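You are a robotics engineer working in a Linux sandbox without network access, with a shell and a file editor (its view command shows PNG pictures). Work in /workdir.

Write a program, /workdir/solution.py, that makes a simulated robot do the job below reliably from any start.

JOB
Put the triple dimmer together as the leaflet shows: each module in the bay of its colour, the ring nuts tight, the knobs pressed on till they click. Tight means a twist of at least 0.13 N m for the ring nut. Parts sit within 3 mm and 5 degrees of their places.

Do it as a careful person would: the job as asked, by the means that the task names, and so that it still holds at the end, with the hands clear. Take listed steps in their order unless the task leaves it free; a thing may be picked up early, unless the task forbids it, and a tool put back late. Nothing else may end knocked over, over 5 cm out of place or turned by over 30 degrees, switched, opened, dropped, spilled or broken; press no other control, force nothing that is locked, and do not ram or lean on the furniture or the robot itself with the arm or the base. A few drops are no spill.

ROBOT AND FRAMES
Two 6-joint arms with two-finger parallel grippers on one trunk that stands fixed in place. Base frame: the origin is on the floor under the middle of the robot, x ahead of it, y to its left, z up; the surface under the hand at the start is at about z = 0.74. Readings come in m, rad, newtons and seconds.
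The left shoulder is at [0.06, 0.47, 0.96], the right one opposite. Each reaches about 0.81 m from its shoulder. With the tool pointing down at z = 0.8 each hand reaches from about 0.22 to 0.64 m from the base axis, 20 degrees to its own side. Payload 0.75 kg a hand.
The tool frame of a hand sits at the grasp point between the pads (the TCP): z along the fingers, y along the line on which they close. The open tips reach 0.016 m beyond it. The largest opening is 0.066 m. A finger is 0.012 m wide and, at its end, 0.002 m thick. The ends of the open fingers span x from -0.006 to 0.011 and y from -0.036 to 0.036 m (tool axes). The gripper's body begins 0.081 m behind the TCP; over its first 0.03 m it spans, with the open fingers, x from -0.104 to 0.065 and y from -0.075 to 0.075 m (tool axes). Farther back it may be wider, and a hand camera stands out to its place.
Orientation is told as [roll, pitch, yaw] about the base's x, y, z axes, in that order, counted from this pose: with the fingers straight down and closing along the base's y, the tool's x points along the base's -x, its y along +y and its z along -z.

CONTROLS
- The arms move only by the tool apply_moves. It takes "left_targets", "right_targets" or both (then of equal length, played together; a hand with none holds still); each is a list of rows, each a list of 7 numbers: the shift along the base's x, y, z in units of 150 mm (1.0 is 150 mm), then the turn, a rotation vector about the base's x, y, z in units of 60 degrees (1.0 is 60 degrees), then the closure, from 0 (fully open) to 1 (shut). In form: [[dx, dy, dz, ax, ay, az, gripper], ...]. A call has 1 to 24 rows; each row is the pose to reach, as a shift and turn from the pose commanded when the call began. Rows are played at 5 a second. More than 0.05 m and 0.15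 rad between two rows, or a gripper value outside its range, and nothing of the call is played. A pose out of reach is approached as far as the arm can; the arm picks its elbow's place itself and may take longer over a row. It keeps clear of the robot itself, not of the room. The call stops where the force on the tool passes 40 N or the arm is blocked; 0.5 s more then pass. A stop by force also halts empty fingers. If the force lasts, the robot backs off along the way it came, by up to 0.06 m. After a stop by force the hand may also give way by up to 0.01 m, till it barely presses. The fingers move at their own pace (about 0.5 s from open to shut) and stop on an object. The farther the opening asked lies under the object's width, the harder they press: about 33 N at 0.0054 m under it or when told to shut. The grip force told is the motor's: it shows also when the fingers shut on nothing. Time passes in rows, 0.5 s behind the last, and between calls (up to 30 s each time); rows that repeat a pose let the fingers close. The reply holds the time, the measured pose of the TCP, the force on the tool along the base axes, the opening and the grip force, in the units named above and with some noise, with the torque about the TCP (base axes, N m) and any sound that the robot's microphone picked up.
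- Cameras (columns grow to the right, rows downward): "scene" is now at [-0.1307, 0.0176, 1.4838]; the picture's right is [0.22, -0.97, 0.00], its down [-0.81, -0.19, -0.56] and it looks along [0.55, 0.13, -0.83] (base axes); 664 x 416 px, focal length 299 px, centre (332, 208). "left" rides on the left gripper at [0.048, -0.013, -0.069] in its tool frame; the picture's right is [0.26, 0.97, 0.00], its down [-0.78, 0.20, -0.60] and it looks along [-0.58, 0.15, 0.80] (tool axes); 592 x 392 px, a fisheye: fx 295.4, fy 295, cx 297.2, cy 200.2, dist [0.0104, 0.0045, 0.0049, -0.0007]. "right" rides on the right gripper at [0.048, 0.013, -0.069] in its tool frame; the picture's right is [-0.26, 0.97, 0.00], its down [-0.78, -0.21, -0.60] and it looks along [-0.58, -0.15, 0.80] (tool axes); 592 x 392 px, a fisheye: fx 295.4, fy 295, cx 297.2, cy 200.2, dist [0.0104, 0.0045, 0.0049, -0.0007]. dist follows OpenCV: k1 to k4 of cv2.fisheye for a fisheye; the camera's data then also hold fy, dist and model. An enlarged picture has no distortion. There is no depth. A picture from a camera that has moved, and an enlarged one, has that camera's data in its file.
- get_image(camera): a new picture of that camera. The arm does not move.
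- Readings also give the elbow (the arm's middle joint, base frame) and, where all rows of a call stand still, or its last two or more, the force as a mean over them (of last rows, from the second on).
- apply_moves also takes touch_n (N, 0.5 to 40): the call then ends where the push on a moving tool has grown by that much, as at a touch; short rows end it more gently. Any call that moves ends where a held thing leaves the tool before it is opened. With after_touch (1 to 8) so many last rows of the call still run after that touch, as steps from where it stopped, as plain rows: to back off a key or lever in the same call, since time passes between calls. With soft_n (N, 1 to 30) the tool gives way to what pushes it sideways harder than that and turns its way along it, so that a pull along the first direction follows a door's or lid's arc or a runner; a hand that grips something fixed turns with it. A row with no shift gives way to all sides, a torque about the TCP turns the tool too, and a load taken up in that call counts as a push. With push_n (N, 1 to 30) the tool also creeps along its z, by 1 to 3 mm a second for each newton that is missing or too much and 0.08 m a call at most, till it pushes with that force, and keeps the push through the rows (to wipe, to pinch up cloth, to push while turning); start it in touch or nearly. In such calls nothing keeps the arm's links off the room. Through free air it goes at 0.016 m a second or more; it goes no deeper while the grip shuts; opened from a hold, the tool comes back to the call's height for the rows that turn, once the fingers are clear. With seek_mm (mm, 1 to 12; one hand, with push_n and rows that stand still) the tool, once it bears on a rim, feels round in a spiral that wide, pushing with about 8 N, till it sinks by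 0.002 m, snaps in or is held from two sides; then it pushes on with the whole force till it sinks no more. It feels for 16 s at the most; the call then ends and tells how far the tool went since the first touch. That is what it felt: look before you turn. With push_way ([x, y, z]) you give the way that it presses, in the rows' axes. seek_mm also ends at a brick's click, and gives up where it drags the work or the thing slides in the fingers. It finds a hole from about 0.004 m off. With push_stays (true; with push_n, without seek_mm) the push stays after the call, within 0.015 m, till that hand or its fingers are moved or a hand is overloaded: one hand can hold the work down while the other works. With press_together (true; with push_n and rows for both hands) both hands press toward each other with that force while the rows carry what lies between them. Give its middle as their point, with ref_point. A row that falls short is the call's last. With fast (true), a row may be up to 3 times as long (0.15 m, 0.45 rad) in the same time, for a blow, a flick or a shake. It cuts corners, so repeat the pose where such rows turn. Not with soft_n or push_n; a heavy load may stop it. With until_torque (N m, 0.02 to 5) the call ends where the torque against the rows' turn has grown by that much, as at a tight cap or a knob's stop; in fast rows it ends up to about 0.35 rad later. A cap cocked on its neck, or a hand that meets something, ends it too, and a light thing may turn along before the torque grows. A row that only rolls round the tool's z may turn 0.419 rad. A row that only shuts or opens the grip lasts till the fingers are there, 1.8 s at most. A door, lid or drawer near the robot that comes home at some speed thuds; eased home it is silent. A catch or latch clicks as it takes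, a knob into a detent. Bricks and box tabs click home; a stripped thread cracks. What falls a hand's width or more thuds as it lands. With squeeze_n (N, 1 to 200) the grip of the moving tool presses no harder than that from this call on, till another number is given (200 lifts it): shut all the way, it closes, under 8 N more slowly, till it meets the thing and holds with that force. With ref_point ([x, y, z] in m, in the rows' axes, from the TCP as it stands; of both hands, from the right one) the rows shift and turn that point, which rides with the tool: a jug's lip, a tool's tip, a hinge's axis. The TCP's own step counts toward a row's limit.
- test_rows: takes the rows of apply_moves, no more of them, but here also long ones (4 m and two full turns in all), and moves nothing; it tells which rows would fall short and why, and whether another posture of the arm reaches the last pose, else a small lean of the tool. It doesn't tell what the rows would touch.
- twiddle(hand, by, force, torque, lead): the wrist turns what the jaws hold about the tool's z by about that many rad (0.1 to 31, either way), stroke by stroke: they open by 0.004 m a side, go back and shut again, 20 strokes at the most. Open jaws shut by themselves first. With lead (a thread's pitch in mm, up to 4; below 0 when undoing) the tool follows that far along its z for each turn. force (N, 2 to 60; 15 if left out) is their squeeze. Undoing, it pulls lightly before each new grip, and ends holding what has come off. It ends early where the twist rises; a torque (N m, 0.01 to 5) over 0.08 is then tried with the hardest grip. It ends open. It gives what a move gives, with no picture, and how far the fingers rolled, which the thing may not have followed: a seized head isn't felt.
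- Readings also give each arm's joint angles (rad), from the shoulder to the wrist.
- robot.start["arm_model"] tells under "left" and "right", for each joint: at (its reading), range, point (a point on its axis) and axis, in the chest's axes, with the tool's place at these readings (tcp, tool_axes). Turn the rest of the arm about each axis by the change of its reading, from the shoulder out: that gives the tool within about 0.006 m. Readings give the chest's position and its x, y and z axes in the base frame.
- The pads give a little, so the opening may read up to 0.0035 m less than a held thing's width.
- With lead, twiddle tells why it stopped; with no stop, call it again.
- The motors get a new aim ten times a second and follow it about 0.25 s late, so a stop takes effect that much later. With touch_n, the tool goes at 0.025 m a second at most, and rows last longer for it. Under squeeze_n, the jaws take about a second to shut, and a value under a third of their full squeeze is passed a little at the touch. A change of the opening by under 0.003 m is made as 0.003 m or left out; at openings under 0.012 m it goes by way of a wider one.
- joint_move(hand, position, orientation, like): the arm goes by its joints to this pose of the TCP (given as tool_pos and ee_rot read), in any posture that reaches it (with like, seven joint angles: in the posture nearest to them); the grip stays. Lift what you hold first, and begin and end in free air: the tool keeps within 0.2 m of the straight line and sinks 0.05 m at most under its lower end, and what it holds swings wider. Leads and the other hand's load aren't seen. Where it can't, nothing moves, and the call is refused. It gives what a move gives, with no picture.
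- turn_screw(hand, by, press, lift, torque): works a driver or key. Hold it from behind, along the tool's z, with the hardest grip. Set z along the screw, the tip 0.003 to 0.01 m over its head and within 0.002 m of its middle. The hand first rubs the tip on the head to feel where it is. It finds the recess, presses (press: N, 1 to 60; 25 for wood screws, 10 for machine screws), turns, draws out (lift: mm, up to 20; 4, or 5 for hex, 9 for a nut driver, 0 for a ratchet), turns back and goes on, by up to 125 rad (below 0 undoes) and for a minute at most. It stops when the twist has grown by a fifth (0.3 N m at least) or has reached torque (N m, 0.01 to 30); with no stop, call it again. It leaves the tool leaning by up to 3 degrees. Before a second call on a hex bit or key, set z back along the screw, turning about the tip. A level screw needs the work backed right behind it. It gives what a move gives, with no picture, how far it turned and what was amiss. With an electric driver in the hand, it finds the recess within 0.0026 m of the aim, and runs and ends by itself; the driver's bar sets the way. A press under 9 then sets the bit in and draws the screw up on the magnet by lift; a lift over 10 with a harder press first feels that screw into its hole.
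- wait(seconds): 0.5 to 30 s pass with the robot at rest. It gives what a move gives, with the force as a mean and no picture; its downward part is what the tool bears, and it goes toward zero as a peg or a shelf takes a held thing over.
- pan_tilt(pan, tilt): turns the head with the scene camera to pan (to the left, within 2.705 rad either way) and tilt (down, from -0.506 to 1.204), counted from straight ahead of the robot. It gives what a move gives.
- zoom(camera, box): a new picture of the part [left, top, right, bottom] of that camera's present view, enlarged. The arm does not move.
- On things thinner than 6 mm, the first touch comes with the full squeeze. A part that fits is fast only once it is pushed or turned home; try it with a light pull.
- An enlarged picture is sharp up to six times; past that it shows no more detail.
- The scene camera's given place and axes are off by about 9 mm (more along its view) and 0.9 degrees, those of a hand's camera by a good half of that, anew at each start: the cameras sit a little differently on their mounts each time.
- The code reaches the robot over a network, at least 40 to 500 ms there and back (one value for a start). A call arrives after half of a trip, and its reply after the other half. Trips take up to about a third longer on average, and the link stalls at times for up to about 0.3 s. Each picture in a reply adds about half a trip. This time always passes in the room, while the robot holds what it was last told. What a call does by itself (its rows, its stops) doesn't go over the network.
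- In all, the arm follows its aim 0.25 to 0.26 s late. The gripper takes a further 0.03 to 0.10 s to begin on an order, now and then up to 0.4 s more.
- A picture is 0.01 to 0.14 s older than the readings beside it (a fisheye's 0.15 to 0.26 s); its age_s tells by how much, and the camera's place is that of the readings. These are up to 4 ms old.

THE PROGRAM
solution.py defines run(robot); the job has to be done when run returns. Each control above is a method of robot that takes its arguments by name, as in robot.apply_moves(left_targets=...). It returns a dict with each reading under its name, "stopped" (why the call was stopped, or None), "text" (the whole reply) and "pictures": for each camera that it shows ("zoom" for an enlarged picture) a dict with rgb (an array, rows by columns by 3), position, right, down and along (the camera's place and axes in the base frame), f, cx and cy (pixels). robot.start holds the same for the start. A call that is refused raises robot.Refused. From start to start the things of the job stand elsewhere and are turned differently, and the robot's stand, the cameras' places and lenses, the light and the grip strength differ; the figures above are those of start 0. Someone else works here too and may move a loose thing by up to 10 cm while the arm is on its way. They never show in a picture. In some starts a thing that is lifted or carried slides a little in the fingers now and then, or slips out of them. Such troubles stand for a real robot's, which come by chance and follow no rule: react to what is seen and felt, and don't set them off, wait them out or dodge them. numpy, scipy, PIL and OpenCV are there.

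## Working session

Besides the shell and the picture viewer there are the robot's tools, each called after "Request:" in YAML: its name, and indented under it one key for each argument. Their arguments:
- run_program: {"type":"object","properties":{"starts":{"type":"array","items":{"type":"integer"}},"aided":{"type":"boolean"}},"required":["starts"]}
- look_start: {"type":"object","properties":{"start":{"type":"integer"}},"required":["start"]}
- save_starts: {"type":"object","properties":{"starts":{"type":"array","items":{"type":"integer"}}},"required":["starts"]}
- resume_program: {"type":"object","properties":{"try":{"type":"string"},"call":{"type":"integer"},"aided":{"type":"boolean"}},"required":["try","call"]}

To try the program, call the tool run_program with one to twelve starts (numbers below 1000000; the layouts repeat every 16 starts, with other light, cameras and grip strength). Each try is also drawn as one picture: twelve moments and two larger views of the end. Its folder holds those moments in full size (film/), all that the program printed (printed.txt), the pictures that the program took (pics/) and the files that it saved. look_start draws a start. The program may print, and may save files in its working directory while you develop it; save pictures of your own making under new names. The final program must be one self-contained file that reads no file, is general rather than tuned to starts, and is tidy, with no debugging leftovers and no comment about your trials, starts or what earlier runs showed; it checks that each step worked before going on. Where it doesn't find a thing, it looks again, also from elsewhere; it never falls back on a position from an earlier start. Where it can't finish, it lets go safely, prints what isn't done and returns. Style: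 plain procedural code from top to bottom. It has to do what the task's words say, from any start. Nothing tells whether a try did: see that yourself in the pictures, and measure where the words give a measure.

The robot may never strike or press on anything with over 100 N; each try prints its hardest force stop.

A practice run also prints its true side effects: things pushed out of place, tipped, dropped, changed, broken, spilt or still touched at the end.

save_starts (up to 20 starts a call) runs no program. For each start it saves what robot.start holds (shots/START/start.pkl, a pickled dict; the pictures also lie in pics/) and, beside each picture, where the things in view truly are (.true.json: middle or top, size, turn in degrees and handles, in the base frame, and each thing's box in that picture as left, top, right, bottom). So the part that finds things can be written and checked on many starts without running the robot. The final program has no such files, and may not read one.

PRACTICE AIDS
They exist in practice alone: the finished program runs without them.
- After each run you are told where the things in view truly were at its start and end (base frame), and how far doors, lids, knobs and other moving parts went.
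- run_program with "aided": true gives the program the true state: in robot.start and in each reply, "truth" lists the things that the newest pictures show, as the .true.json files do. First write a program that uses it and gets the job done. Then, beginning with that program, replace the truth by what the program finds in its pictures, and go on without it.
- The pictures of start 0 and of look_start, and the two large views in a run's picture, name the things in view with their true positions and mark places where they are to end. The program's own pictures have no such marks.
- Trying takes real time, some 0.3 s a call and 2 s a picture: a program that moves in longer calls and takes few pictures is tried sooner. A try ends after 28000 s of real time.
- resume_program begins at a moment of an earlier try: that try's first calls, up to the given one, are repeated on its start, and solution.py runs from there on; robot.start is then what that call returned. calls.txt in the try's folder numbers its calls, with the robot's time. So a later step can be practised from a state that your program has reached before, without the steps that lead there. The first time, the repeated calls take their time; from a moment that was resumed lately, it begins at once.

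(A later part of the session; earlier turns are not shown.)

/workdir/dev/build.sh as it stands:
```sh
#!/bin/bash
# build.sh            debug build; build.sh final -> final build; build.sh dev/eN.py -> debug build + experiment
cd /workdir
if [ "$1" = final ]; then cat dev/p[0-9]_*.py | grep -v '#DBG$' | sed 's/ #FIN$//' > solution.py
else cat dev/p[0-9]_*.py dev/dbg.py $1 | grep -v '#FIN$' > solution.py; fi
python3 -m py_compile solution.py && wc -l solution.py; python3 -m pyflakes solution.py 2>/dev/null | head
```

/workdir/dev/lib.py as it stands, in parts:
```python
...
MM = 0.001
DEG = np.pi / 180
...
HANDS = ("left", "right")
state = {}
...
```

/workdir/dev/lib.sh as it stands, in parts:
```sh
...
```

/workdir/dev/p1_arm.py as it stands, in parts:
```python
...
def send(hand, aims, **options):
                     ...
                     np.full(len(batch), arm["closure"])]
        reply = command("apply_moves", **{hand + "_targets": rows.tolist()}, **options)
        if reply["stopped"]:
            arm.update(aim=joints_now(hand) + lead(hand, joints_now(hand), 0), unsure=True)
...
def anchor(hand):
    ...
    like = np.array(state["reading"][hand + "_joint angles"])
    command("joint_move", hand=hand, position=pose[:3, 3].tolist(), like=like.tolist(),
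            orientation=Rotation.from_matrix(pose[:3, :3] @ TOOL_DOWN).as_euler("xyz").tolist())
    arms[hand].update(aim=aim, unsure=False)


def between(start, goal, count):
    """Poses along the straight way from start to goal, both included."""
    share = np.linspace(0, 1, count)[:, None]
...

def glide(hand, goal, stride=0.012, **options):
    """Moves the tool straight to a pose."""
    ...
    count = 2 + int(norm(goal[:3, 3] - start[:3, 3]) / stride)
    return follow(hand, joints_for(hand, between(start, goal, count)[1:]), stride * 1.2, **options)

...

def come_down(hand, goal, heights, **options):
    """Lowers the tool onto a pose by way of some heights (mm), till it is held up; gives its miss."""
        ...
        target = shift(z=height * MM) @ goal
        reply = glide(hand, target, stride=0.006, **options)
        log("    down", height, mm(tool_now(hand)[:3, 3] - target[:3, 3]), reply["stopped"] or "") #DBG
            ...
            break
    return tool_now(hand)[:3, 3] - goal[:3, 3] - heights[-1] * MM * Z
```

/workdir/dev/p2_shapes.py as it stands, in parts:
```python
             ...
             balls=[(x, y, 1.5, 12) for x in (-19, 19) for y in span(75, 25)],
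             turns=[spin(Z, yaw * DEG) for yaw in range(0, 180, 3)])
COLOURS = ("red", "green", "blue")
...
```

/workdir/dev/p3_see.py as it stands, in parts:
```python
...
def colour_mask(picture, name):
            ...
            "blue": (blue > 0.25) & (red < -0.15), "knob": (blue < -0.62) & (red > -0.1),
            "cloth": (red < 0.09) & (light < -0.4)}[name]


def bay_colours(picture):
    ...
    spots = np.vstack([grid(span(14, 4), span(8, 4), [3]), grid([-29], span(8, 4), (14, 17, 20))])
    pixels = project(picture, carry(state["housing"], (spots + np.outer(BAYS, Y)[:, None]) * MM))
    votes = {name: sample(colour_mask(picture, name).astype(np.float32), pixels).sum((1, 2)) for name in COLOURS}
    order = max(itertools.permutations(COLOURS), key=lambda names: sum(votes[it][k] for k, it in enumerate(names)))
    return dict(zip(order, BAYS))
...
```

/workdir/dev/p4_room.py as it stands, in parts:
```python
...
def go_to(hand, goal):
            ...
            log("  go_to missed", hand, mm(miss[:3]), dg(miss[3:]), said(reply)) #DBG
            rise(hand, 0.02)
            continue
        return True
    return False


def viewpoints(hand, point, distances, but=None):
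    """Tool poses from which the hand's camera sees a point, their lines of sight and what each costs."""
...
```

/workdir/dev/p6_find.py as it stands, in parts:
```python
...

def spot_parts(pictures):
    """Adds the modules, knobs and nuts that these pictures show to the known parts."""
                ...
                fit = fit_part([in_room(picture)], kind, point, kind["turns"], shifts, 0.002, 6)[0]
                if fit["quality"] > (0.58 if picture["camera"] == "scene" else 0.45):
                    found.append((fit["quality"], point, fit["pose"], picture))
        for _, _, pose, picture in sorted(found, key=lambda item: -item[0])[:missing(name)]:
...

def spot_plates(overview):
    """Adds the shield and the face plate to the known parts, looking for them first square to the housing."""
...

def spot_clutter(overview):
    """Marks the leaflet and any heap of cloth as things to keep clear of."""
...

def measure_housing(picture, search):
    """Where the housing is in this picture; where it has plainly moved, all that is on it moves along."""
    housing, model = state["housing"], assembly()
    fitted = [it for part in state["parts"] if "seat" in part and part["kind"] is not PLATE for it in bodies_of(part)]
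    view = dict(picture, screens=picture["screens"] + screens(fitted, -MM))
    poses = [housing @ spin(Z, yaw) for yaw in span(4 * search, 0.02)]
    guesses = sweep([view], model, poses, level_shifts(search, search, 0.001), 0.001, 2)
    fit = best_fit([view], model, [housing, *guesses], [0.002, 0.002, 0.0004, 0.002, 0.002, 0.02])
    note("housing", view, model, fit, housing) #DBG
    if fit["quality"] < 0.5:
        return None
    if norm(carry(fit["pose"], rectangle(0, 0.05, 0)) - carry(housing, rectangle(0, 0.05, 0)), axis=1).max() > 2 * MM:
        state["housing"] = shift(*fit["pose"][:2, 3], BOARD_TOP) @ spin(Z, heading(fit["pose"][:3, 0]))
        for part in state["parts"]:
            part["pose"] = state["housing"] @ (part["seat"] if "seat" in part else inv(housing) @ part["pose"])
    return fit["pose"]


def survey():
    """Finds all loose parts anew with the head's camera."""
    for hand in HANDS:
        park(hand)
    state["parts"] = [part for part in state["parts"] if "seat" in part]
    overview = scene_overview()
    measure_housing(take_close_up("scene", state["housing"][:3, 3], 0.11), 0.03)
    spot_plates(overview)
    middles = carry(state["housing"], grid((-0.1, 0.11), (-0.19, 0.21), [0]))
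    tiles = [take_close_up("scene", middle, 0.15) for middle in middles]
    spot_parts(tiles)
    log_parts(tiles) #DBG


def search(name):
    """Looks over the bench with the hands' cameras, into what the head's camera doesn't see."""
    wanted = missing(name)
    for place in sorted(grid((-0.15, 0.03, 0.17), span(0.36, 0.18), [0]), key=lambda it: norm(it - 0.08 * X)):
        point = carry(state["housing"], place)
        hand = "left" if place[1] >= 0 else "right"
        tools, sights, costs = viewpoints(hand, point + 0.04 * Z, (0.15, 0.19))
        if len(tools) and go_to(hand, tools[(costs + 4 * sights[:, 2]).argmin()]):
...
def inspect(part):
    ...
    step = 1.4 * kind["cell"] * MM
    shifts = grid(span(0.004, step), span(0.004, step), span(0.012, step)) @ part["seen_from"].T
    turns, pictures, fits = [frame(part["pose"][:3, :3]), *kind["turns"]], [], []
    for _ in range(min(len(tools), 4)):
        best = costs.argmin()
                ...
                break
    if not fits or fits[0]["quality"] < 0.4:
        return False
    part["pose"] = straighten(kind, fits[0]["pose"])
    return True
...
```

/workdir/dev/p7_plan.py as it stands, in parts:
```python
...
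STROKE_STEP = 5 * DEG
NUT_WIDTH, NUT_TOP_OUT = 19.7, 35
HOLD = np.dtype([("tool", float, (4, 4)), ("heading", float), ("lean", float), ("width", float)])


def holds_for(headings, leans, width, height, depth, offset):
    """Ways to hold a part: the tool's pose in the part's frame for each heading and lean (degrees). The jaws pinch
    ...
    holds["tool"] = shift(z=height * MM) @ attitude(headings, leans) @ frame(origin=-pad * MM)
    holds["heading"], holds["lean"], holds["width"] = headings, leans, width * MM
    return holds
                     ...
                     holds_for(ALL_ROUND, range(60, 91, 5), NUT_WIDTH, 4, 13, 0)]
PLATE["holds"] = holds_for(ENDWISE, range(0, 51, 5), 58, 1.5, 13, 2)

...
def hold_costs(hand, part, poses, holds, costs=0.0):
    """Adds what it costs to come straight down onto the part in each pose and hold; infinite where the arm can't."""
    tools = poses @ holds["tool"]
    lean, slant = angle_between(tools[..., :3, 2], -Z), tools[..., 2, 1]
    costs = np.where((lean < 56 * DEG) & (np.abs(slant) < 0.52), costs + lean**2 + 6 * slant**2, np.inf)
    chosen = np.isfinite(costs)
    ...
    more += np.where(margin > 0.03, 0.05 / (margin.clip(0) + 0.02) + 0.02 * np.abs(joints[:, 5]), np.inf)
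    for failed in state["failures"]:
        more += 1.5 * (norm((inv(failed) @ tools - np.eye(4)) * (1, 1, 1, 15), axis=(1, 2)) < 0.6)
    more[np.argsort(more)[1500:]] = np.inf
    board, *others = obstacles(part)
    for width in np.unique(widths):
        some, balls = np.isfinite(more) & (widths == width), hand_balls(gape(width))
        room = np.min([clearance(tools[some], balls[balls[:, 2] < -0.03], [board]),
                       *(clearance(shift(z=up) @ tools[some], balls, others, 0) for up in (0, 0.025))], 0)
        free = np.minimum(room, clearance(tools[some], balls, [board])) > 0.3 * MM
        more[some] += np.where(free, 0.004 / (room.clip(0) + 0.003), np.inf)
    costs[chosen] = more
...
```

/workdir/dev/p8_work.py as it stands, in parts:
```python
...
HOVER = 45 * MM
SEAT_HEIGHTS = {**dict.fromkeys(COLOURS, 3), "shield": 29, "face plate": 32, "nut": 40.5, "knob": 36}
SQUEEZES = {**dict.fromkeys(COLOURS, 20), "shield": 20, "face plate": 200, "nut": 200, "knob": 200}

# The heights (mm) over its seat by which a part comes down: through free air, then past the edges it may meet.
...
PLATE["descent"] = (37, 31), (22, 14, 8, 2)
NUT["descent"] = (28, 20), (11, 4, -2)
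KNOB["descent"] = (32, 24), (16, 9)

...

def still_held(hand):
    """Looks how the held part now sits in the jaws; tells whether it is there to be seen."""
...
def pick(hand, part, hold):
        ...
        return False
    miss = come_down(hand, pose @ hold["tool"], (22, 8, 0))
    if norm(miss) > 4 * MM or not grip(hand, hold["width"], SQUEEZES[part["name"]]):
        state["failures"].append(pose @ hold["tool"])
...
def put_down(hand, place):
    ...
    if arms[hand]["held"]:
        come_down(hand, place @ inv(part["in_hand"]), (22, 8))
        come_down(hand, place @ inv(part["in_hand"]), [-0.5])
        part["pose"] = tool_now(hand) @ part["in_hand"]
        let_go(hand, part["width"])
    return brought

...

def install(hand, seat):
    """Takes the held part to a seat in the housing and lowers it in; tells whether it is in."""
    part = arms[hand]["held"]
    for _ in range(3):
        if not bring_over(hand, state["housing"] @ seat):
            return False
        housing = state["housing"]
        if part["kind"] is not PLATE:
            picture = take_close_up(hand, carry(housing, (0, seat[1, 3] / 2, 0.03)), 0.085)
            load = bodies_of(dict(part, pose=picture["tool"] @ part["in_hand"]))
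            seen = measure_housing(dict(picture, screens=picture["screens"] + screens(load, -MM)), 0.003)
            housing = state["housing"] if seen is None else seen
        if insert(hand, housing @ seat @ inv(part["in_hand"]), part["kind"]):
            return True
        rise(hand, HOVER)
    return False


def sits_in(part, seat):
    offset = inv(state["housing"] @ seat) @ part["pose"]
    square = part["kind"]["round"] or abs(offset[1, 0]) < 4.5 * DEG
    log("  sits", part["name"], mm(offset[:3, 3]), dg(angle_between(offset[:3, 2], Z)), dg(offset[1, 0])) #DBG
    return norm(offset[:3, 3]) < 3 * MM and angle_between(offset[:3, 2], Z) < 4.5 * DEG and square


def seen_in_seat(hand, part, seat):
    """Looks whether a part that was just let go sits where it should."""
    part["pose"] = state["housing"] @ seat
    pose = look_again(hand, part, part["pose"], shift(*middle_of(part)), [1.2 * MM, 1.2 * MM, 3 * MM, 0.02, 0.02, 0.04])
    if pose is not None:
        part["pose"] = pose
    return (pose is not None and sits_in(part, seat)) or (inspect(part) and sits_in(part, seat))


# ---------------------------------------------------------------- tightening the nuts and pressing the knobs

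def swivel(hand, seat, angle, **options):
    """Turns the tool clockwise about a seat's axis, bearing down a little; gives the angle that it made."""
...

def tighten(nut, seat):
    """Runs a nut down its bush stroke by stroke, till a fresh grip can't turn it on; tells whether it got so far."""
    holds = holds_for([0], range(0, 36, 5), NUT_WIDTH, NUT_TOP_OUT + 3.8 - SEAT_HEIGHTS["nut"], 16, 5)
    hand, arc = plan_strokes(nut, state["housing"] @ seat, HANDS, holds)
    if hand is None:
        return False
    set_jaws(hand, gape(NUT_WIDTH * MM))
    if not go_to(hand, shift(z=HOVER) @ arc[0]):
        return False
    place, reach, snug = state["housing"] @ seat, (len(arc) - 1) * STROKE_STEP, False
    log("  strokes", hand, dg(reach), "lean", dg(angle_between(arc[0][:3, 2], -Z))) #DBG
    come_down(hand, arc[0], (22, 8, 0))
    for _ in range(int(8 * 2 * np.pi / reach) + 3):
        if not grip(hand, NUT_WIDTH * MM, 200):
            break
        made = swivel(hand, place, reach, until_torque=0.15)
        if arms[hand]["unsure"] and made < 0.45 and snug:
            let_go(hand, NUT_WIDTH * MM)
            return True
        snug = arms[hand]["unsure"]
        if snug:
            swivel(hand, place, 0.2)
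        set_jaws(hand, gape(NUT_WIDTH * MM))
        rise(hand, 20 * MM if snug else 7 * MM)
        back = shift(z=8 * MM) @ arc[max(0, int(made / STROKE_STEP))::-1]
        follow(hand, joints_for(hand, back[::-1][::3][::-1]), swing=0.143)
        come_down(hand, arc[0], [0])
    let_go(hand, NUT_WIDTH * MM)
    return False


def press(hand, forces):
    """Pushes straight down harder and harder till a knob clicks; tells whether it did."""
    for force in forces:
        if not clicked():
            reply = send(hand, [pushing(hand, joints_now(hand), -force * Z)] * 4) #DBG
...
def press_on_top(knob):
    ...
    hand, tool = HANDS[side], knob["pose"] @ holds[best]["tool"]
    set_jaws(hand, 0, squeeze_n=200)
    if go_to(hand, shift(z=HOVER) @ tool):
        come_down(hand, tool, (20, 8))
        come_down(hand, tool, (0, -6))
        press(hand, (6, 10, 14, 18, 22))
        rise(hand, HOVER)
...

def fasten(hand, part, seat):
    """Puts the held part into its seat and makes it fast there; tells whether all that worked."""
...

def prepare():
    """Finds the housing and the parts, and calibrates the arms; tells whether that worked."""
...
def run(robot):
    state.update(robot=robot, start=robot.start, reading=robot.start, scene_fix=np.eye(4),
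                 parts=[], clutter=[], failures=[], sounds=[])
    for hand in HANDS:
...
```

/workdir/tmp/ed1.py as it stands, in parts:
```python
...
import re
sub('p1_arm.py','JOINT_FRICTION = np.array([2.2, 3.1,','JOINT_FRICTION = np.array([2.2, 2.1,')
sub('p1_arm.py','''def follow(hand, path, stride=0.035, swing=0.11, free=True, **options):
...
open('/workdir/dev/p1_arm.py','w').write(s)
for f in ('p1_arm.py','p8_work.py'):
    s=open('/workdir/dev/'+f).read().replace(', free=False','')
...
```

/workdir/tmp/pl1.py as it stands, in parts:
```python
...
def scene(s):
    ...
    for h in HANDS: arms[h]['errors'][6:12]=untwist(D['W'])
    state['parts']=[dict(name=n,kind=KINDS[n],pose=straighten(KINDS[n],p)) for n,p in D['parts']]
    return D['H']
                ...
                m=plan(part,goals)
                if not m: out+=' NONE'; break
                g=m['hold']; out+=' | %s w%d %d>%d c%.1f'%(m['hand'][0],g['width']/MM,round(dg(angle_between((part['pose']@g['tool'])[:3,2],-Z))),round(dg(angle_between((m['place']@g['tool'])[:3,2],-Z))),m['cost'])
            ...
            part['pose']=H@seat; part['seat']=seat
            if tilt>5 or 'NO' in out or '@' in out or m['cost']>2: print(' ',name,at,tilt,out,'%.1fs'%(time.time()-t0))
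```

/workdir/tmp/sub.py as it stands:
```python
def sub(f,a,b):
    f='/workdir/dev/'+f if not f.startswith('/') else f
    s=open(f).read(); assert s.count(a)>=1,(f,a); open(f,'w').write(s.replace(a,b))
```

```bash
cd /workdir; cat > tmp/ed2.py <<'E'
from sub import sub
def between(f,a,b,new):
    f='/workdir/dev/'+f; s=open(f).read(); i=s.index(a); j=s.index(b,i) if b else len(s)
    open(f,'w').write(s[:i]+new+s[j:])
# p1
sub('p1_arm.py','''    command("joint_move", hand=hand, position=pose[:3, 3].tolist(), like=like.tolist(),
            orientation=Rotation.from_matrix(pose[:3, :3] @ TOOL_DOWN).as_euler("xyz").tolist())
    arms[hand].update(aim=aim, unsure=False)
''','''    try:
        command("joint_move", hand=hand, position=pose[:3, 3].tolist(), like=like.tolist(),
                orientation=Rotation.from_matrix(pose[:3, :3] @ TOOL_DOWN).as_euler("xyz").tolist())
        arms[hand].update(aim=aim, unsure=False)
    except state["robot"].Refused as refusal:
        print("The aim could not be set anew:", refusal)
''')
sub('p1_arm.py','''        reply = command("apply_moves", **{hand + "_targets": rows.tolist()}, **options)
''','''        reply = command("apply_moves", **{hand + "_targets": rows.tolist()}, **options)
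''')
sub('p1_arm.py','''def come_down(hand, goal, heights, **options):''','''def come_down(hand, goal, heights):''')
sub('p1_arm.py','''glide(hand, target, stride=0.006, **options)''','''glide(hand, target, stride=0.006)''')
sub('p1_arm.py','''def glide(hand, goal, stride=0.012, **options):''','''def glide(hand, goal, stride=0.012):''')
sub('p1_arm.py','''stride * 1.2, **options)''','''stride * 1.2)''')
sub('p1_arm.py','''    return tool_now(hand)[:3, 3] - goal[:3, 3] - heights[-1] * MM * Z
''','''    return tool_now(hand)[:3, 3] - goal[:3, 3] - heights[-1] * MM * Z


def settle_on(hand, goal, heights):
    """Lowers the tool onto a pose, and again where it comes to rest well off it; gives its miss."""
    for _ in range(3):
        miss = come_down(hand, goal, heights)
        if norm(miss) < 2 * MM or arms[hand]["unsure"]:
            break
        heights = heights[-1] + 8, heights[-1]
    return miss
''')
# p2
sub('p2_shapes.py','''             turns=[spin(Z, yaw * DEG) for yaw in range(0, 180, 3)])''','''             turns=[spin(Z, yaw) @ spin(X, pitch) @ spin(Y, roll)
                    for yaw, pitch, roll in grid(span(15, 3), span(24, 6), span(30, 15)) * DEG])''')
# p3
sub('p3_see.py','''            "cloth": (red < 0.09) & (light < -0.4)}[name]
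''','''            "shield": (light < -0.35) & (np.abs(red + 0.02) < 0.08) & (np.abs(blue - 0.09) < 0.13),
            "face plate": (light > -0.2) & (red < 0.08) | (blue < -0.55) & (red > -0.1),
            "cloth": (red < 0.09) & (light < -0.4)}[name]


def colour_share(picture, name, points):
    """For each group of points, the share that the picture shows in the colour of a part."""
    return sample(colour_mask(picture, name).astype(np.float32), project(picture, points)).mean((-2, -1))
''')
sub('p3_see.py','''    pixels = project(picture, carry(state["housing"], (spots + np.outer(BAYS, Y)[:, None]) * MM))
    votes = {name: sample(colour_mask(picture, name).astype(np.float32), pixels).sum((1, 2)) for name in COLOURS}
''','''    points = carry(state["housing"], (spots + np.outer(BAYS, Y)[:, None]) * MM)
    votes = {name: colour_share(picture, name, points) for name in COLOURS}
''')
# p4
sub('p4_room.py','''            rise(hand, 0.02)
            continue
        return True
    return False
''','''            rise(hand, 0.02)
            if "left the tool" in (reply["stopped"] or ""):
                break
        else:
            return True
    return False
''')
# p6
sub('p6_find.py','''def spot_parts(pictures):''','''def credit(fit, kind):
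    """A fit's quality, lessened where closer looks have already found nothing."""
    middle = carry(fit["pose"], kind["middle"] * MM * Z)
    return fit["quality"] - 0.1 * sum(norm(middle - ghost) < 15 * MM for ghost in state["ghosts"])


def spot_parts(pictures):''')
sub('p6_find.py','''                if fit["quality"] > (0.58 if picture["camera"] == "scene" else 0.45):
                    found.append((fit["quality"], point, fit["pose"], picture))''','''                if credit(fit, kind) > (0.58 if picture["camera"] == "scene" else 0.45):
                    found.append((credit(fit, kind), point, fit["pose"], picture))''')
between('p6_find.py','def spot_plates','def spot_clutter','''def spot_plate(name, overview, covers):
    """Adds the shield or the face plate to the known parts, if it shows clear of the covering bodies."""
    origin = state["housing"] @ shift(0.04, 0.05, 0.008)
    places = carry(origin, level_shifts(0.26, 0.5, 0.004))
    places = places[colour_share(overview, name, places[:, None] + level_shifts(0.012, 0.012, 0.012)) > 0.6]
    for screen in screens(covers, -10 * MM):
        places = places[~hidden(places, overview["pose"][:3, 3], *screen)]
    for _ in range(4):
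        if not len(places):
            break
        poses = origin @ spin(Z, span(90 * DEG, 3 * DEG))
        guess = sweep([overview], PLATE, poses, places - origin[:3, 3], 0.004, 1)[0]
        places = places[norm(places - guess[:3, 3], axis=1) > 0.03]
        close = take_close_up("scene", guess[:3, 3], 0.11)
        ray = unit(guess[:3, 3] - close["pose"][:3, 3])
        shifts = np.vstack([view_shifts(close, 0.016, 0.002) - nearer * ray for nearer in (0, 0.025, 0.05)])
        for turns in (spin(Z, span(6 * DEG, 1.5 * DEG)), PLATE["turns"]):
            fit = fit_part([close], PLATE, guess[:3, 3], frame(guess[:3, :3]) @ turns, shifts, 0.004, 6)[0]
            if fit["quality"] > 0.85:
                break
        share = colour_share(close, name, carry(fit["pose"], grid((-14, 14), span(70, 10), [3]) * MM))
        note(name + " %.2f" % share, close, PLATE, fit) #DBG
        if credit(fit, PLATE) > 0.6 and share > 0.7:
            add_part(name, fit["pose"], close)
            break


def spot_on_housing(name, picture):
    """Adds a module, knob or nut that has fallen onto the housing or into it to the known parts."""
    kind, point = KINDS[name], carry(state["housing"], (0, 0, 0.03 if name in COLOURS else 0.043))
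    places = carry(state["housing"], level_shifts(0.045, 0.096, 0.0012)) + (point - state["housing"][:3, 3])
    for part in state["parts"]:
        if part["kind"] is kind:
            taken = onto_level(picture, project(picture, middle_of(part)), point[2])
            places = places[norm(places - taken, axis=1) > kind["radius"] * MM / 2]
    if kind is MODULE:
        places = places[colour_share(picture, name, places[:, None] + level_shifts(0.008, 0.008, 0.008)) > 0.25]
    if len(places):
        fits = fit_part([picture], kind, point, kind["turns"], places - point, 0.002, 10)
        fit = max(fits, key=lambda it: credit(it, kind))
        note(name + " on housing", picture, kind, fit) #DBG
        if credit(fit, kind) > 0.5:
            add_part(name, fit["pose"], picture)


''')
between('p6_find.py','def measure_housing','def search','''def measure_housing(picture, search):
    """Where the housing is in this picture; where it has plainly moved, all that is fitted in it moves along."""
    housing, model = state["housing"], assembly()
    fitted = [part for part in state["parts"] if "seat" in part]
    covers = [it for part in fitted if part["kind"] is not PLATE for it in bodies_of(part)]
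    view = dict(picture, screens=picture["screens"] + screens(covers, -MM))
    poses = [housing @ spin(Z, yaw) for yaw in span(4 * search, 0.02)]
    guesses = sweep([view], model, poses, level_shifts(search, search, 0.001), 0.001, 2)
    fit = best_fit([view], model, [housing, *guesses], [0.002, 0.002, 0.0004, 0.002, 0.002, 0.02])
    note("housing", view, model, fit, housing) #DBG
    if fit["quality"] < 0.5:
        return housing
    moved = norm(carry(fit["pose"], np.outer(BAYS * MM, Y)) - carry(housing, np.outer(BAYS * MM, Y)), axis=1).max()
    if moved > (2 if picture["camera"] == "scene" else 3.5) * MM:
        state["housing"] = shift(*fit["pose"][:2, 3], BOARD_TOP) @ spin(Z, heading(fit["pose"][:3, 0]))
        for part in fitted:
            part["pose"] = state["housing"] @ part["seat"]
    return fit["pose"]


def survey(strays=()):
    """Finds all loose parts anew with the head's camera; the strays may also lie on the housing."""
    for hand in HANDS:
        park(hand)
    state["parts"] = [part for part in state["parts"] if "seat" in part]
    overview, close = scene_overview(), take_close_up("scene", state["housing"][:3, 3], 0.11)
    measure_housing(close, 0.03)
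    for name in filter(missing, ("shield", "face plate")):
        spot_plate(name, overview, state["clutter"] if name in strays else obstacles()[1:])
    middles = carry(state["housing"], grid((-0.1, 0.11), (-0.19, 0.21), [0]))
    tiles = [take_close_up("scene", middle, 0.15) for middle in middles]
    spot_parts(tiles)
    for name in filter(missing, strays):
        if KINDS[name] is not PLATE:
            spot_on_housing(name, close)
    log_parts(tiles) #DBG


''')
sub('p6_find.py','''    shifts = grid(span(0.004, step), span(0.004, step), span(0.012, step)) @ part["seen_from"].T
    turns, pictures, fits = [frame(part["pose"][:3, :3]), *kind["turns"]], [], []
''','''    shifts = grid(span(0.004, step), span(0.004, step), span(0.024, step)) @ part["seen_from"].T
    turns = [frame(part["pose"][:3, :3]), *spin(Z, heading(part["pose"][:3, 0])) @ kind["turns"]]
    pictures, fits = [], []
''')
sub('p6_find.py','''    if not fits or fits[0]["quality"] < 0.4:
        return False
''','''    if not fits or fits[0]["quality"] < (0.35 if kind is NUT else 0.4):
        state["ghosts"].append(point)
        return False
''')
# p7
sub('p7_plan.py','''NUT_WIDTH, NUT_TOP_OUT = 19.7, 35
HOLD = np.dtype([("tool", float, (4, 4)), ("heading", float), ("lean", float), ("width", float)])


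def holds_for(headings, leans, width, height, depth, offset):''','''NUT_WIDTH = 19.7
HOLD = np.dtype([("tool", float, (4, 4)), ("heading", float), ("lean", float), ("width", float), ("flaw", float)])


def holds_for(headings, leans, width, height, depth, offset, flaw=0.0):''')
sub('p7_plan.py','''    holds["heading"], holds["lean"], holds["width"] = headings, leans, width * MM''','''    holds["heading"], holds["lean"], holds["width"], holds["flaw"] = headings, leans, width * MM, flaw''')
sub('p7_plan.py','''PLATE["holds"] = holds_for(ENDWISE, range(0, 51, 5), 58, 1.5, 13, 2)''','''PLATE["holds"] = np.r_[holds_for(ENDWISE, range(0, 51, 5), 58, 1.5, 13, 2),
                       holds_for(ENDWISE, range(0, 51, 5), 58, 1, 16, 5, flaw=1)]''')
sub('p7_plan.py','''    costs = np.where((lean < 56 * DEG) & (np.abs(slant) < 0.52), costs + lean**2 + 6 * slant**2, np.inf)''','''    costs = costs + holds["flaw"] + lean**2 + 6 * slant**2
    costs = np.where((lean < 56 * DEG) & (np.abs(slant) < 0.52), costs, np.inf)''')
sub('p7_plan.py','''    for failed in state["failures"]:''','''    more += 1.2 * (0.95 - joints[:, 2]).clip(0)
    for failed in state["failures"]:''')
E
cd tmp; python3 ed2.py; cd ..; dev/lib.sh; python3 tmp/pl1.py 0 1 2 3 4 5 6 7 8 9 10 11 12 13 14 15
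```

```text
--- 0
  green [ 69. 339.   9.] 17.9  | l w10 25>35 c2.5 0.1s
  blue [-169.  218.    1.] 88.8  | l w44 6>5 c4.0 @[-100.  220.] | l w44 45>45 c3.0 @[-100.  160.] | l w10 5>5 c1.1 4.7s
  knob [192. 250.   3.] 91.1  | l w30 14>15 c4.0 @[ 50. 280.] | l w30 55>35 c2.8 10.5s
--- 1
  blue [176. 258.   7.] 23.1  | l w10 7>30 c1.6 0.0s
--- 2
  nut [ 63. -42.   4.] 0.0  NONE 3.4s
  nut [-102.  332.   -3.] 89.9  | l w19 0>0 c3.9 @[-100.  280.] | l w19 40>50 c2.9 @[-100.   40.] | l w19 10>10 c0.9 18.5s
  knob [ 20. 349.   2.] 91.1  | l w30 4>5 c3.6 @[-50. 280.] | l w30 55>35 c2.8 13.4s
--- 3
  green [ 81. 349.   1.] 91.9  | l w44 3>5 c3.9 @[  0. 280.] | l w10 45>45 c3.0 @[-100.  -20.] | r w10 0>0 c1.0 5.6s
  nut [148.  43.   4.] 0.0  | l w19 35>35 c2.3 0.0s
  knob [-120.  384.   -0.] 180.0  | l w30 35>55 c5.4 @[-50. 280.] | l w30 55>35 c2.8 11.2s
--- 4
  green [114. 298.  13.] 0.0  | l w10 25>25 c2.0 0.1s
  nut [-121.  329.   -2.] 41.6  | l w19 7>35 c1.4 0.1s
--- 5
  knob [-166.  148.    1.] 91.5  | l w30 4>5 c3.6 @[-100.  160.] | l w30 55>35 c2.7 9.7s
--- 6
  green [ 53. 355.   2.] 89.9  | l w44 5>5 c4.5 @[-100.  280.] | l w10 45>45 c3.5 @[-100.  -20.] | r w10 25>25 c1.7 3.1s
  red [146.  44.  13.] 0.0  | l w10 50>50 c4.4 @[-100.  -20.] | l w10 25>25 c1.7 1.4s
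  shield [ -35. -225.   10.] 0.0  | r w58 40>40 c2.9 0.0s
  face plate [  65. -225.   10.] 0.0  | r w58 40>40 c3.0 0.0s
  nut [ 59. 119.   4.] 0.0  | l w19 35>35 c2.0 0.1s
  knob [-167.  216.    2.] 91.7  | l w30 49>45 c3.8 @[-100.  160.] | l w30 25>25 c1.2 4.5sTraceback (most recent call last):
  File "/workdir/tmp/pl1.py", line 10, in <module>
    H=scene(s); print('---',s)
  File "/workdir/tmp/pl1.py", line 4, in scene
    offline(0); D=pickle.load(open(f'/workdir/tmp/scene{s}.pkl','rb')); state.update(parts=[],clutter=D['clutter'],failures=[],sounds=[],housing=D['H'])
                              ~~~~^^^^^^^^^^^^^^^^^^^^^^^^^^^^^^^^^^^
FileNotFoundError: [Errno 2] No such file or directory: '/workdir/tmp/scene7.pkl'
```

```bash
cd /workdir; /usr/bin/time -v python3 tmp/pl1.py 8 9 10 11 12 13 15 2>&1 | grep -v "^\s*\(Page\|Swap\|File\|Socket\|Signal\|Exit\|Vol\|Invol\|Major\|Minor\|Average\|Percent\|System\|Command\)"; cat tmp/pl4.py | head -30
```

```text
bash: line 152: /usr/bin/time: No such file or directory
import sys; sys.path.insert(0,'/workdir/tmp')
from pl1 import *
for s in [int(a) for a in sys.argv[1:]]:
    H=scene(s); state['parts']=[]
    for n,y,z in(('green',-50,3),('red',0,3),('blue',50,3),('shield',0,29),('face plate',0,32)):
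        state['parts'].append(dict(name=n,kind=KINDS[n],pose=H@shift(0,y*MM,z*MM),seat=0))
    for y in BAYS:
        nut=dict(name='nut',kind=NUT,pose=H@shift(0,y*MM,.0405),seat=0); state['parts'].append(nut); t=time.time()
        holds = holds_for([0], range(0, 36, 5), NUT_WIDTH, NUT_TOP_OUT + 3.8 - SEAT_HEIGHTS["nut"], 16, 5)
        h,arc=plan_strokes(nut,nut['pose'],HANDS,holds)
        print(s,y,h,arc is not None and (len(arc)*5-5,dg(angle_between(arc[0][:3,2],-Z)),joint_margin(joints_for(h,arc)).min().round(2)),'%.1f'%(time.time()-t))
```

```bash
cd /workdir; echo "  import resource; print('rss',resource.getrusage(0).ru_maxrss/1e3)" >> tmp/pl1.py; python3 tmp/pl1.py 8 9 10 11 12 13 15 2>&1; sed -i 's/NUT_TOP_OUT + 3.8 - SEAT_HEIGHTS\["nut"\]/-1.2/' tmp/pl4.py; python3 tmp/pl4.py 0 1 2 6 8 13
```

```text
--- 8
  green [ 42. 306.  13.] 0.0  | l w10 5>5 c2.2 @[-100.   40.] | r w10 15>15 c1.3 1.4s
  red [-83. 261.  13.] 0.0  | l w10 30>30 c2.3 0.2s
  knob [-97. 169.  12.] 0.0  | l w30 5>5 c1.8 @[-100.   40.] | r w30 15>15 c1.0 2.9s
--- 9
  green [ 21. 355.   1.] 89.8  | l w44 6>5 c4.1 @[-100.  100.] | r w44 45>45 c3.0 @[-100.  -80.] | r w10 0>0 c1.0 3.7s
  nut [129.  34.   4.] 0.0  | l w19 35>35 c2.1 0.1s
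  nut [-136.  330.   -3.] 42.7  | l w19 8>35 c1.5 0.1s
  knob [61. 41. 12.] 0.0  | l w30 15>15 c2.6 @[-100.  -20.] | r w30 5>5 c0.7 5.9s
--- 10
  nut [ 57. 327.  -2.] 51.0  | l w19 16>35 c1.6 0.0s
  knob [180.  62.   2.] 91.2  NONE 4.9s
--- 11
  green [119. 336.   8.] 23.7  | l w10 15>30 c2.3 0.1s
  blue [ 70. 356.   1.] 88.0  | l w44 2>0 c4.1 @[  0. 280.] | l w10 40>50 c3.1 @[  0. 280.] | l w10 5>5 c1.2 5.0s
--- 12
  green [-182.  307.    0.] 91.1  | l w10 36>55 c3.3 @[-100.   40.] | r w10 0>0 c1.0 2.7s
  blue [-179.  238.    0.] 88.7  | l w44 6>5 c4.1 @[-100.  280.] | l w44 50>40 c3.1 @[-100.  280.] | l w10 5>5 c1.2 4.7s
  nut [151. 329.  -2.] 41.9  | l w19 17>25 c1.3 0.1s
Traceback (most recent call last):
  File "/workdir/tmp/pl1.py", line 10, in <module>
    H=scene(s); print('---',s)
  File "/workdir/tmp/pl1.py", line 4, in scene
    offline(0); D=pickle.load(open(f'/workdir/tmp/scene{s}.pkl','rb')); state.update(parts=[],clutter=D['clutter'],failures=[],sounds=[],housing=D['H'])
                              ~~~~^^^^^^^^^^^^^^^^^^^^^^^^^^^^^^^^^^^
FileNotFoundError: [Errno 2] No such file or directory: '/workdir/tmp/scene13.pkl'
0 -50 right (175, np.float64(0.0), np.float64(0.39)) 0.2
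0 0 right (175, np.float64(5.0), np.float64(0.23)) 0.2
0 50 left (175, np.float64(10.0), np.float64(0.16)) 0.3
1 -50 right (175, np.float64(5.0), np.float64(0.23)) 0.3
1 0 left (175, np.float64(10.0), np.float64(0.16)) 0.3
1 50 left (175, np.float64(0.0), np.float64(0.36)) 0.3
2 -50 right (135, np.float64(20.0), np.float64(0.13)) 0.2
2 0 left (125, np.float64(20.0), np.float64(0.11)) 0.2
2 50 left (175, np.float64(5.0), np.float64(0.2)) 0.3
6 -50 right (105, np.float64(30.0), np.float64(0.11)) 0.1
6 0 left (95, np.float64(30.0), np.float64(0.11)) 0.1
6 50 left (120, np.float64(20.0), np.float64(0.13)) 0.2
8 -50 right (130, np.float64(20.0), np.float64(0.14)) 0.2
8 0 right (105, np.float64(30.0), np.float64(0.11)) 0.1
8 50 left (95, np.float64(30.0), np.float64(0.11)) 0.1Traceback (most recent call last):
  File "/workdir/tmp/pl4.py", line 4, in <module>
    H=scene(s); state['parts']=[]
  File "/workdir/tmp/pl1.py", line 4, in scene
    offline(0); D=pickle.load(open(f'/workdir/tmp/scene{s}.pkl','rb')); state.update(parts=[],clutter=D['clutter'],failures=[],sounds=[],housing=D['H'])
                              ~~~~^^^^^^^^^^^^^^^^^^^^^^^^^^^^^^^^^^^
FileNotFoundError: [Errno 2] No such file or directory: '/workdir/tmp/scene13.pkl'
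```

```bash
cd /workdir; cat > tmp/pl5.py <<'E'
import sys; sys.path.insert(0,'/workdir/tmp')
from pl1 import *
import lib
for s,name,at in((10,'knob',(180,62)),(2,'nut',(63,-42))):
    H=scene(s); print(s,H[:3,3],[(p['name'],mm(carry(inv(H),middle_of(p))).round().tolist()) for p in state['parts']])
    part=min(state['parts'],key=lambda p:norm(mm(carry(inv(H),middle_of(p)))[:2]-at)); print(part['pose'][:3,2])
    keep=[p for p in state['parts'] if p is part or (p['name']=='knob' and name=='nut')]
    for n,y,z in(('green',-50,3),('red',0,3),('blue',50,3),('shield',0,29),('face plate',0,32)):
        keep.append(dict(name=n,kind=KINDS[n],pose=H@shift(0,y*MM,z*MM),seat=0))
    state['parts']=keep
    hs=part['kind']['holds']
    for h in HANDS:
        c=hold_costs(h,part,part['pose'],hs); print(h,np.isfinite(c).sum(),np.sort(c)[:4])
        tools=part['pose']@hs['tool']; lean=angle_between(tools[:,:3,2],-Z); sl=tools[:,2,1]
        J=joints_for(h,tools); m=np.minimum(joint_margin(J),joint_margin(joints_for(h,shift(z=.05)@tools)))
        ok=(m>.03)&(lean<56*DEG)&(abs(sl)<.52); board,*others=obstacles(part); balls=hand_balls(gape(hs['width'][0]))
        if not ok.any(): continue
        cl=np.array([clearance(tools[ok],balls,[b],0) for b in [board]+others]); tb=clearance(tools[ok],balls,[]); tot=np.minimum(cl.min(0),tb)
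        for k in np.argsort(-tot)[:6]: print('   ',dg(hs['heading'][ok][k]),dg(hs['lean'][ok][k]),'lean',dg(lean[ok][k]),'slant %.2f'%sl[ok][k],'clear',mm(tot[k]),'by',cl[:,k].argmin(),mm(cl[:,k].min()),'table',mm(tb[k]),'m %.2f'%m[ok][k],'c %.1f'%c[ok][k])
E
python3 tmp/pl5.py
```

```text
10 [ 0.42   -0.0297  0.752 ] [('shield', [-35.0, -225.0, 10.0]), ('face plate', [65.0, -225.0, 10.0]), ('red', [43.0, 146.0, 13.0]), ('green', [-128.0, 207.0, 13.0]), ('blue', [67.0, -52.0, 13.0]), ('knob', [118.0, 116.0, 12.0]), ('knob', [-46.0, 160.0, 12.0]), ('knob', [180.0, 62.0, 2.0]), ('nut', [-62.0, 237.0, 4.0]), ('nut', [6.0, 262.0, 4.0]), ('nut', [57.0, 327.0, -2.0])]
[ 0.9996 -0.0207 -0.0209]
left 2 [1.9884 2.3002    inf    inf]
    -15.0 -125.0 lean 36.6 slant -0.26 clear 1.8 by 0 3.3 table 1.8 m 0.03 c 2.3
    -15.0 -130.0 lean 41.1 slant -0.26 clear 1.5 by 0 1.5 table 1.7 m 0.07 c 2.0
    -15.0 -135.0 lean 45.8 slant -0.26 clear -0.3 by 0 -0.3 table 1.7 m 0.08 c inf
    -15.0 -140.0 lean 50.5 slant -0.26 clear -2.5 by 0 -2.5 table 1.7 m 0.08 c inf
    -30.0 -115.0 lean 37.5 slant -0.50 clear -2.8 by 0 -0.3 table -2.8 m 0.07 c inf
    150.0 115.0 lean 37.5 slant 0.50 clear -2.8 by 0 -2.8 table -2.5 m 0.08 c inf
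right 0 [inf inf inf inf]
2 [0.4618 0.021  0.752 ] [('shield', [-35.0, -225.0, 10.0]), ('face plate', [65.0, -225.0, 10.0]), ('red', [26.0, 227.0, 13.0]), ('green', [94.0, 51.0, 13.0]), ('blue', [133.0, 234.0, 13.0]), ('knob', [-82.0, 144.0, 12.0]), ('knob', [-139.0, 210.0, 12.0]), ('knob', [20.0, 349.0, 2.0]), ('nut', [-28.0, 164.0, 4.0]), ('nut', [63.0, -42.0, 4.0]), ('nut', [-102.0, 332.0, -3.0])]
[0. 0. 1.]
left 0 [inf inf inf inf]
    105.0 35.0 lean 35.0 slant 0.00 clear -8.3 by 1 -8.3 table 14.6 m 0.04 c inf
    165.0 35.0 lean 35.0 slant 0.00 clear -8.5 by 13 -8.5 table 14.6 m 0.04 c inf
    -60.0 -30.0 lean 30.0 slant 0.00 clear -8.6 by 19 -8.6 table 13.9 m 0.03 c inf
    -60.0 -35.0 lean 35.0 slant 0.00 clear -9.6 by 18 -9.6 table 14.2 m 0.11 c inf
    120.0 35.0 lean 35.0 slant 0.00 clear -10.4 by 1 -10.4 table 14.6 m 0.12 c inf
    120.0 30.0 lean 30.0 slant 0.00 clear -10.8 by 18 -10.8 table 14.2 m 0.06 c inf
right 0 [inf inf inf inf]
    -165.0 25.0 lean 25.0 slant 0.00 clear -3.2 by 18 -3.2 table 13.9 m 0.12 c inf
    30.0 -25.0 lean 25.0 slant 0.00 clear -3.7 by 19 -3.7 table 13.6 m 0.14 c inf
    0.0 -35.0 lean 35.0 slant 0.00 clear -4.4 by 19 -4.4 table 14.2 m 0.10 c inf
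    90.0 -35.0 lean 35.0 slant 0.00 clear -4.4 by 19 -4.4 table 14.2 m 0.06 c inf
    15.0 -35.0 lean 35.0 slant 0.00 clear -4.7 by 19 -4.7 table 14.2 m 0.20 c inf
    45.0 -20.0 lean 20.0 slant 0.00 clear -5.1 by 19 -5.1 table 13.4 m 0.06 c inf
```

```bash
cd /workdir; cat > tmp/ed3.py <<'E'
from sub import sub
def between(f,a,b,new):
    f='/workdir/dev/'+f; s=open(f).read(); i=s.index(a); j=s.index(b,i) if b else len(s)
    open(f,'w').write(s[:i]+new+s[j:])
sub('p7_plan.py','''    board, *others = obstacles(part)
''','''    (board, *others), leeway = obstacles(part), min(part["waits"], 3) * 2 * MM
''')
sub('p7_plan.py','''        room = np.min([clearance(tools[some], balls[balls[:, 2] < -0.03], [board]),
                       *(clearance(shift(z=up) @ tools[some], balls, others, 0) for up in (0, 0.025))], 0)
        free = np.minimum(room, clearance(tools[some], balls, [board])) > 0.3 * MM
''','''        room = leeway + np.min([clearance(tools[some], balls[balls[:, 2] < -0.03], [board]),
                                *(clearance(shift(z=up) @ tools[some], balls, others, 0) for up in (0, 0.025))], 0)
        free = np.minimum(room, leeway / 3 + clearance(tools[some], balls, [board])) > 0.3 * MM
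''')
sub('p7_plan.py','''    """Adds what it costs to come straight down onto the part in each pose and hold; infinite where the arm can't."""''','''    """Adds what it costs to come straight down onto the part in each pose and hold; infinite where the arm can't.
    The longer the part has waited for a way, the less room the hand is given to spare."""''')

sub('p8_work.py','''"nut": 40.5, "knob": 36}
SQUEEZES = {**dict.fromkeys(COLOURS, 20), "shield": 20, "face plate": 200, "nut": 200, "knob": 200}
''','''"nut": 42, "knob": 37}
SQUEEZES = {**dict.fromkeys(COLOURS, 20), "shield": 20, "face plate": 33, "nut": 33, "knob": 33}
THREAD_LENGTH, THREAD_TURNS = 6.2 * MM, 6.2
''')
sub('p8_work.py','''NUT["descent"] = (28, 20), (11, 4, -2)
KNOB["descent"] = (32, 24), (16, 9)''','''NUT["descent"] = (26, 19), (10, 3, -1)
KNOB["descent"] = (31, 23), (15, 8)''')
sub('p8_work.py','''    miss = come_down(hand, pose @ hold["tool"], (22, 8, 0))
''','''    miss = settle_on(hand, pose @ hold["tool"], (22, 8, -hold["flaw"]))
''')
sub('p8_work.py','''        come_down(hand, place @ inv(part["in_hand"]), (22, 8))
        come_down(hand, place @ inv(part["in_hand"]), [-0.5])
        part["pose"] = tool_now(hand) @ part["in_hand"]
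        let_go(hand, part["width"])
''','''        come_down(hand, place @ inv(part["in_hand"]), (22, 8, -0.5))
        release(hand)
''')
sub('p8_work.py','''def still_held(hand):''','''def release(hand):
    """Lets the held part go where it is."""
    part = arms[hand]["held"]
    part.update(pose=tool_now(hand) @ part["in_hand"], seen_from=np.eye(3))
    let_go(hand, part["width"])


def still_held(hand):''')
between('p8_work.py','def install','def swivel','''def install(hand, seat):
    """Takes the held part to a seat in the housing and lowers it in; gives the place where it is in, if it is."""
    part = arms[hand]["held"]
    for _ in range(3):
        if not bring_over(hand, state["housing"] @ seat):
            break
        housing = state["housing"]
        if part["kind"] is not PLATE:
            picture = take_close_up(hand, carry(housing, (0, seat[1, 3] / 2, 0.03)), 0.085)
            load = bodies_of(dict(part, pose=picture["tool"] @ part["in_hand"]))
            housing = measure_housing(dict(picture, screens=picture["screens"] + screens(load, -MM)), 0.004)
        if insert(hand, housing @ seat @ inv(part["in_hand"]), part["kind"]):
            return housing @ seat
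        rise(hand, HOVER)
    return None


def sits_at(part, place):
    offset = inv(place) @ part["pose"]
    square = part["kind"]["round"] or abs(offset[1, 0]) < 4.5 * DEG
    log("  sits", part["name"], mm(offset[:3, 3]), dg(angle_between(offset[:3, 2], Z)), dg(offset[1, 0])) #DBG
    return norm(offset[:3, 3]) < 3 * MM and angle_between(offset[:3, 2], Z) < 4.5 * DEG and square


def seen_at(hand, part, place):
    """Looks whether a part that the hand has just left sits at a place."""
    part["pose"] = place
    pose = look_again(hand, part, place, shift(*middle_of(part)), [1.2 * MM, 1.2 * MM, 3 * MM, 0.02, 0.02, 0.04])
    if pose is not None:
        part["pose"] = pose
    return pose is not None and sits_at(part, place)


# ---------------------------------------------------------------- tightening the nuts and pressing the knobs

''')
between('p8_work.py','def tighten','def press(','''def tighten(nut, seat):
    """Runs a nut down its bush stroke by stroke, till a fresh grip can't turn it on; tells whether it got so far."""
    place, width = state["housing"] @ seat, NUT_WIDTH * MM
    hand, arc = plan_strokes(nut, place, HANDS, holds_for([0], range(0, 36, 5), NUT_WIDTH, -2.8, 16, 5))
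    if hand is None:
        return False
    set_jaws(hand, gape(width))
    if not go_to(hand, shift(z=HOVER) @ arc[0]):
        return False
    reach, snug, tight = (len(arc) - 1) * STROKE_STEP, False, False
    log("  strokes", hand, dg(reach), "lean", dg(angle_between(arc[0][:3, 2], -Z))) #DBG
    settle_on(hand, arc[0], (22, 8, 0))
    for _ in range(int((THREAD_TURNS + 2) * 2 * np.pi / reach) + 4):
        if not grip(hand, width, SQUEEZES["nut"]):
            break
        limit = min(0.15, 0.02 + 0.0045 * state["reading"][hand + "_gripper_force"])
        made = swivel(hand, place, reach, until_torque=limit)
        clear_of_plate = (tool_now(hand) - arc[0])[2, 3] > -3 * MM
        tight = snug and arms[hand]["unsure"] and made < 0.45 and clear_of_plate
        if tight:
            break
        snug = arms[hand]["unsure"]
        if snug:
            swivel(hand, place, 0.2)
        set_jaws(hand, gape(width))
        rise(hand, 20 * MM if snug else 7 * MM)
        back = shift(z=8 * MM) @ arc[max(0, int(made / STROKE_STEP))::-1]
        follow(hand, joints_for(hand, back[::-1][::3][::-1]), swing=0.143)
        settle_on(hand, arc[0], [0])
    let_go(hand, width)
    bottom = place @ shift(z=-THREAD_LENGTH)
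    return tight and (seen_at(hand, nut, bottom) or inspect(nut) and sits_at(nut, bottom))


''')
sub('p8_work.py','''    set_jaws(hand, 0, squeeze_n=200)
    if go_to(hand, shift(z=HOVER) @ tool):
        come_down(hand, tool, (20, 8))
        come_down(hand, tool, (0, -6))
''','''    set_jaws(hand, 0, squeeze_n=SQUEEZES["knob"])
    if go_to(hand, shift(z=HOVER) @ tool):
        come_down(hand, tool, (20, 8, 0, -6))
''')
between('p8_work.py','def fasten','def prepare','''def seat_under(part):
    """The free seat in which a part already sits, a nut anywhere along its thread; else None."""
    for seat in free_seats(part["name"]):
        place = state["housing"] @ seat
        sunk = np.clip((place - part["pose"])[2, 3], 0, THREAD_LENGTH) if part["kind"] is NUT else 0
        if sits_at(part, place @ shift(z=-sunk)):
            return seat
    return None


def make_fast(part, seat):
    """Tightens or presses home a part that sits in its seat, and ticks it off if that worked."""
    if part["kind"] is NUT:
        fast, seat = tighten(part, seat), seat @ shift(z=-THREAD_LENGTH)
    else:
        fast = part["kind"] is not KNOB or clicked() or press_on_top(part)
    log("FAST" if fast else "NOT FAST", part["name"]) #DBG
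    if fast:
        part.update(seat=seat, pose=state["housing"] @ seat)
        state["sounds"].clear()


def put_in(hand, seat):
    """Puts the held part into its seat; tells whether it got there."""
    part, reach = arms[hand]["held"], 0
    if part["kind"] is NUT:
        hold = np.array([(inv(part["in_hand"]), 0, 0, part["width"], 0)], HOLD)
        arc = plan_strokes(part, state["housing"] @ seat, [hand], hold)[1]
        if arc is not None:
            seat, reach = inv(state["housing"]) @ arc[0] @ part["in_hand"], (len(arc) - 1) * STROKE_STEP
    place = install(hand, seat)
    if place is None:
        return False
    if reach:
        swivel(hand, tool_now(hand) @ part["in_hand"], reach, until_torque=0.15)
    if part["kind"] is KNOB:
        press(hand, (4, 8, 12, 15))
    release(hand)
    if seen_at(hand, part, place):
        make_fast(part, shift(*seat[:3, 3].round(3)) @ (np.eye(4) if part["kind"]["round"] else frame(seat[:3, :3])))
    return True


def advance(part):
    """Moves a part on by one step toward being fast in its seat; tells whether things are as they were thought."""
    if not inspect(part):
        return False
    seat = seat_under(part)
    if seat is not None:
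        make_fast(part, seat)
        return True
    ways = spin(Z, ALL_ROUND if part["kind"]["round"] else np.array([0, np.pi]))
    goals = np.concatenate([state["housing"] @ seat @ ways for seat in free_seats(part["name"])])
    move = plan(part, goals)
    log_move(part, move) #DBG
    if move is None:
        part["waits"] += 1
        return True
    hand, seat = move["hand"], inv(state["housing"]) @ move["place"]
    done = pick(hand, part, move["hold"])
    done = done and (put_in(hand, seat) if move["final"] else put_down(hand, move["place"]))
    if arms[hand]["held"]:
        state["failures"].append(part["pose"] @ move["hold"]["tool"])
        put_down(hand, part["pose"])
    return done


def precedence(part):
    """Parts on the housing come first, then the nearest; those that wait for a way come last."""
    return part["waits"], norm(carry(inv(state["housing"]), middle_of(part)) * (1, 0.3, 0))


def fit_all(names):
    """Brings all parts of these names to their seats; tells whether each is there and fast."""
    for _ in range(24):
        wanted = [name for name in names if free_seats(name)]
        if not wanted:
            return True
        loose = [part for part in state["parts"] if part["name"] in wanted and "seat" not in part]
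        if loose:
            part = min(loose, key=precedence)
            if not advance(part):
                log("SETBACK") #DBG
                survey([part["name"]])
        else:
            survey(wanted)
            if all(missing(name) == len(free_seats(name)) for name in wanted):
                search(wanted[0])
        log_step() #DBG
    return False


''')
sub('p8_work.py','failures=[], sounds=[])','failures=[], ghosts=[], sounds=[])')
E
cd tmp; python3 ed3.py; cd ..; dev/build.sh; dev/lib.sh; sed -i "s/pose=straighten(KINDS\[n\],p))/pose=straighten(KINDS[n],p),waits=0)/; s/if not m: out+=' NONE'; break/if not m:\n                    out+=' NONE'; part['waits']+=1; continue/; s/range(4)/range(7)/; s/or m\['cost'\]>2/or m['cost']>2.5/" tmp/pl1.py; python3 tmp/pl1.py 2 10
```

```text
1774 solution.py
--- 2
  nut [ 63. -42.   4.] 0.0  NONE NONE | r w19 25>25 c2.6 7.3s
  nut [-102.  332.   -3.] 89.9  | l w19 0>0 c3.9 @[-100.  280.] | l w19 40>50 c2.9 @[-100.   40.] | l w19 10>10 c0.9 16.7s
  knob [ 20. 349.   2.] 91.1  | l w30 4>5 c3.6 @[-50. 280.] | l w30 55>35 c2.8 12.9s
--- 10
  nut [ 57. 327.  -2.] 51.0  | l w19 16>35 c1.6 0.1s
  knob [180.  62.   2.] 91.2  NONE NONE NONE | l w30 37>35 c6.9 @[-50. 280.] | l w30 55>35 c2.4 16.1s
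rss 125.576
```

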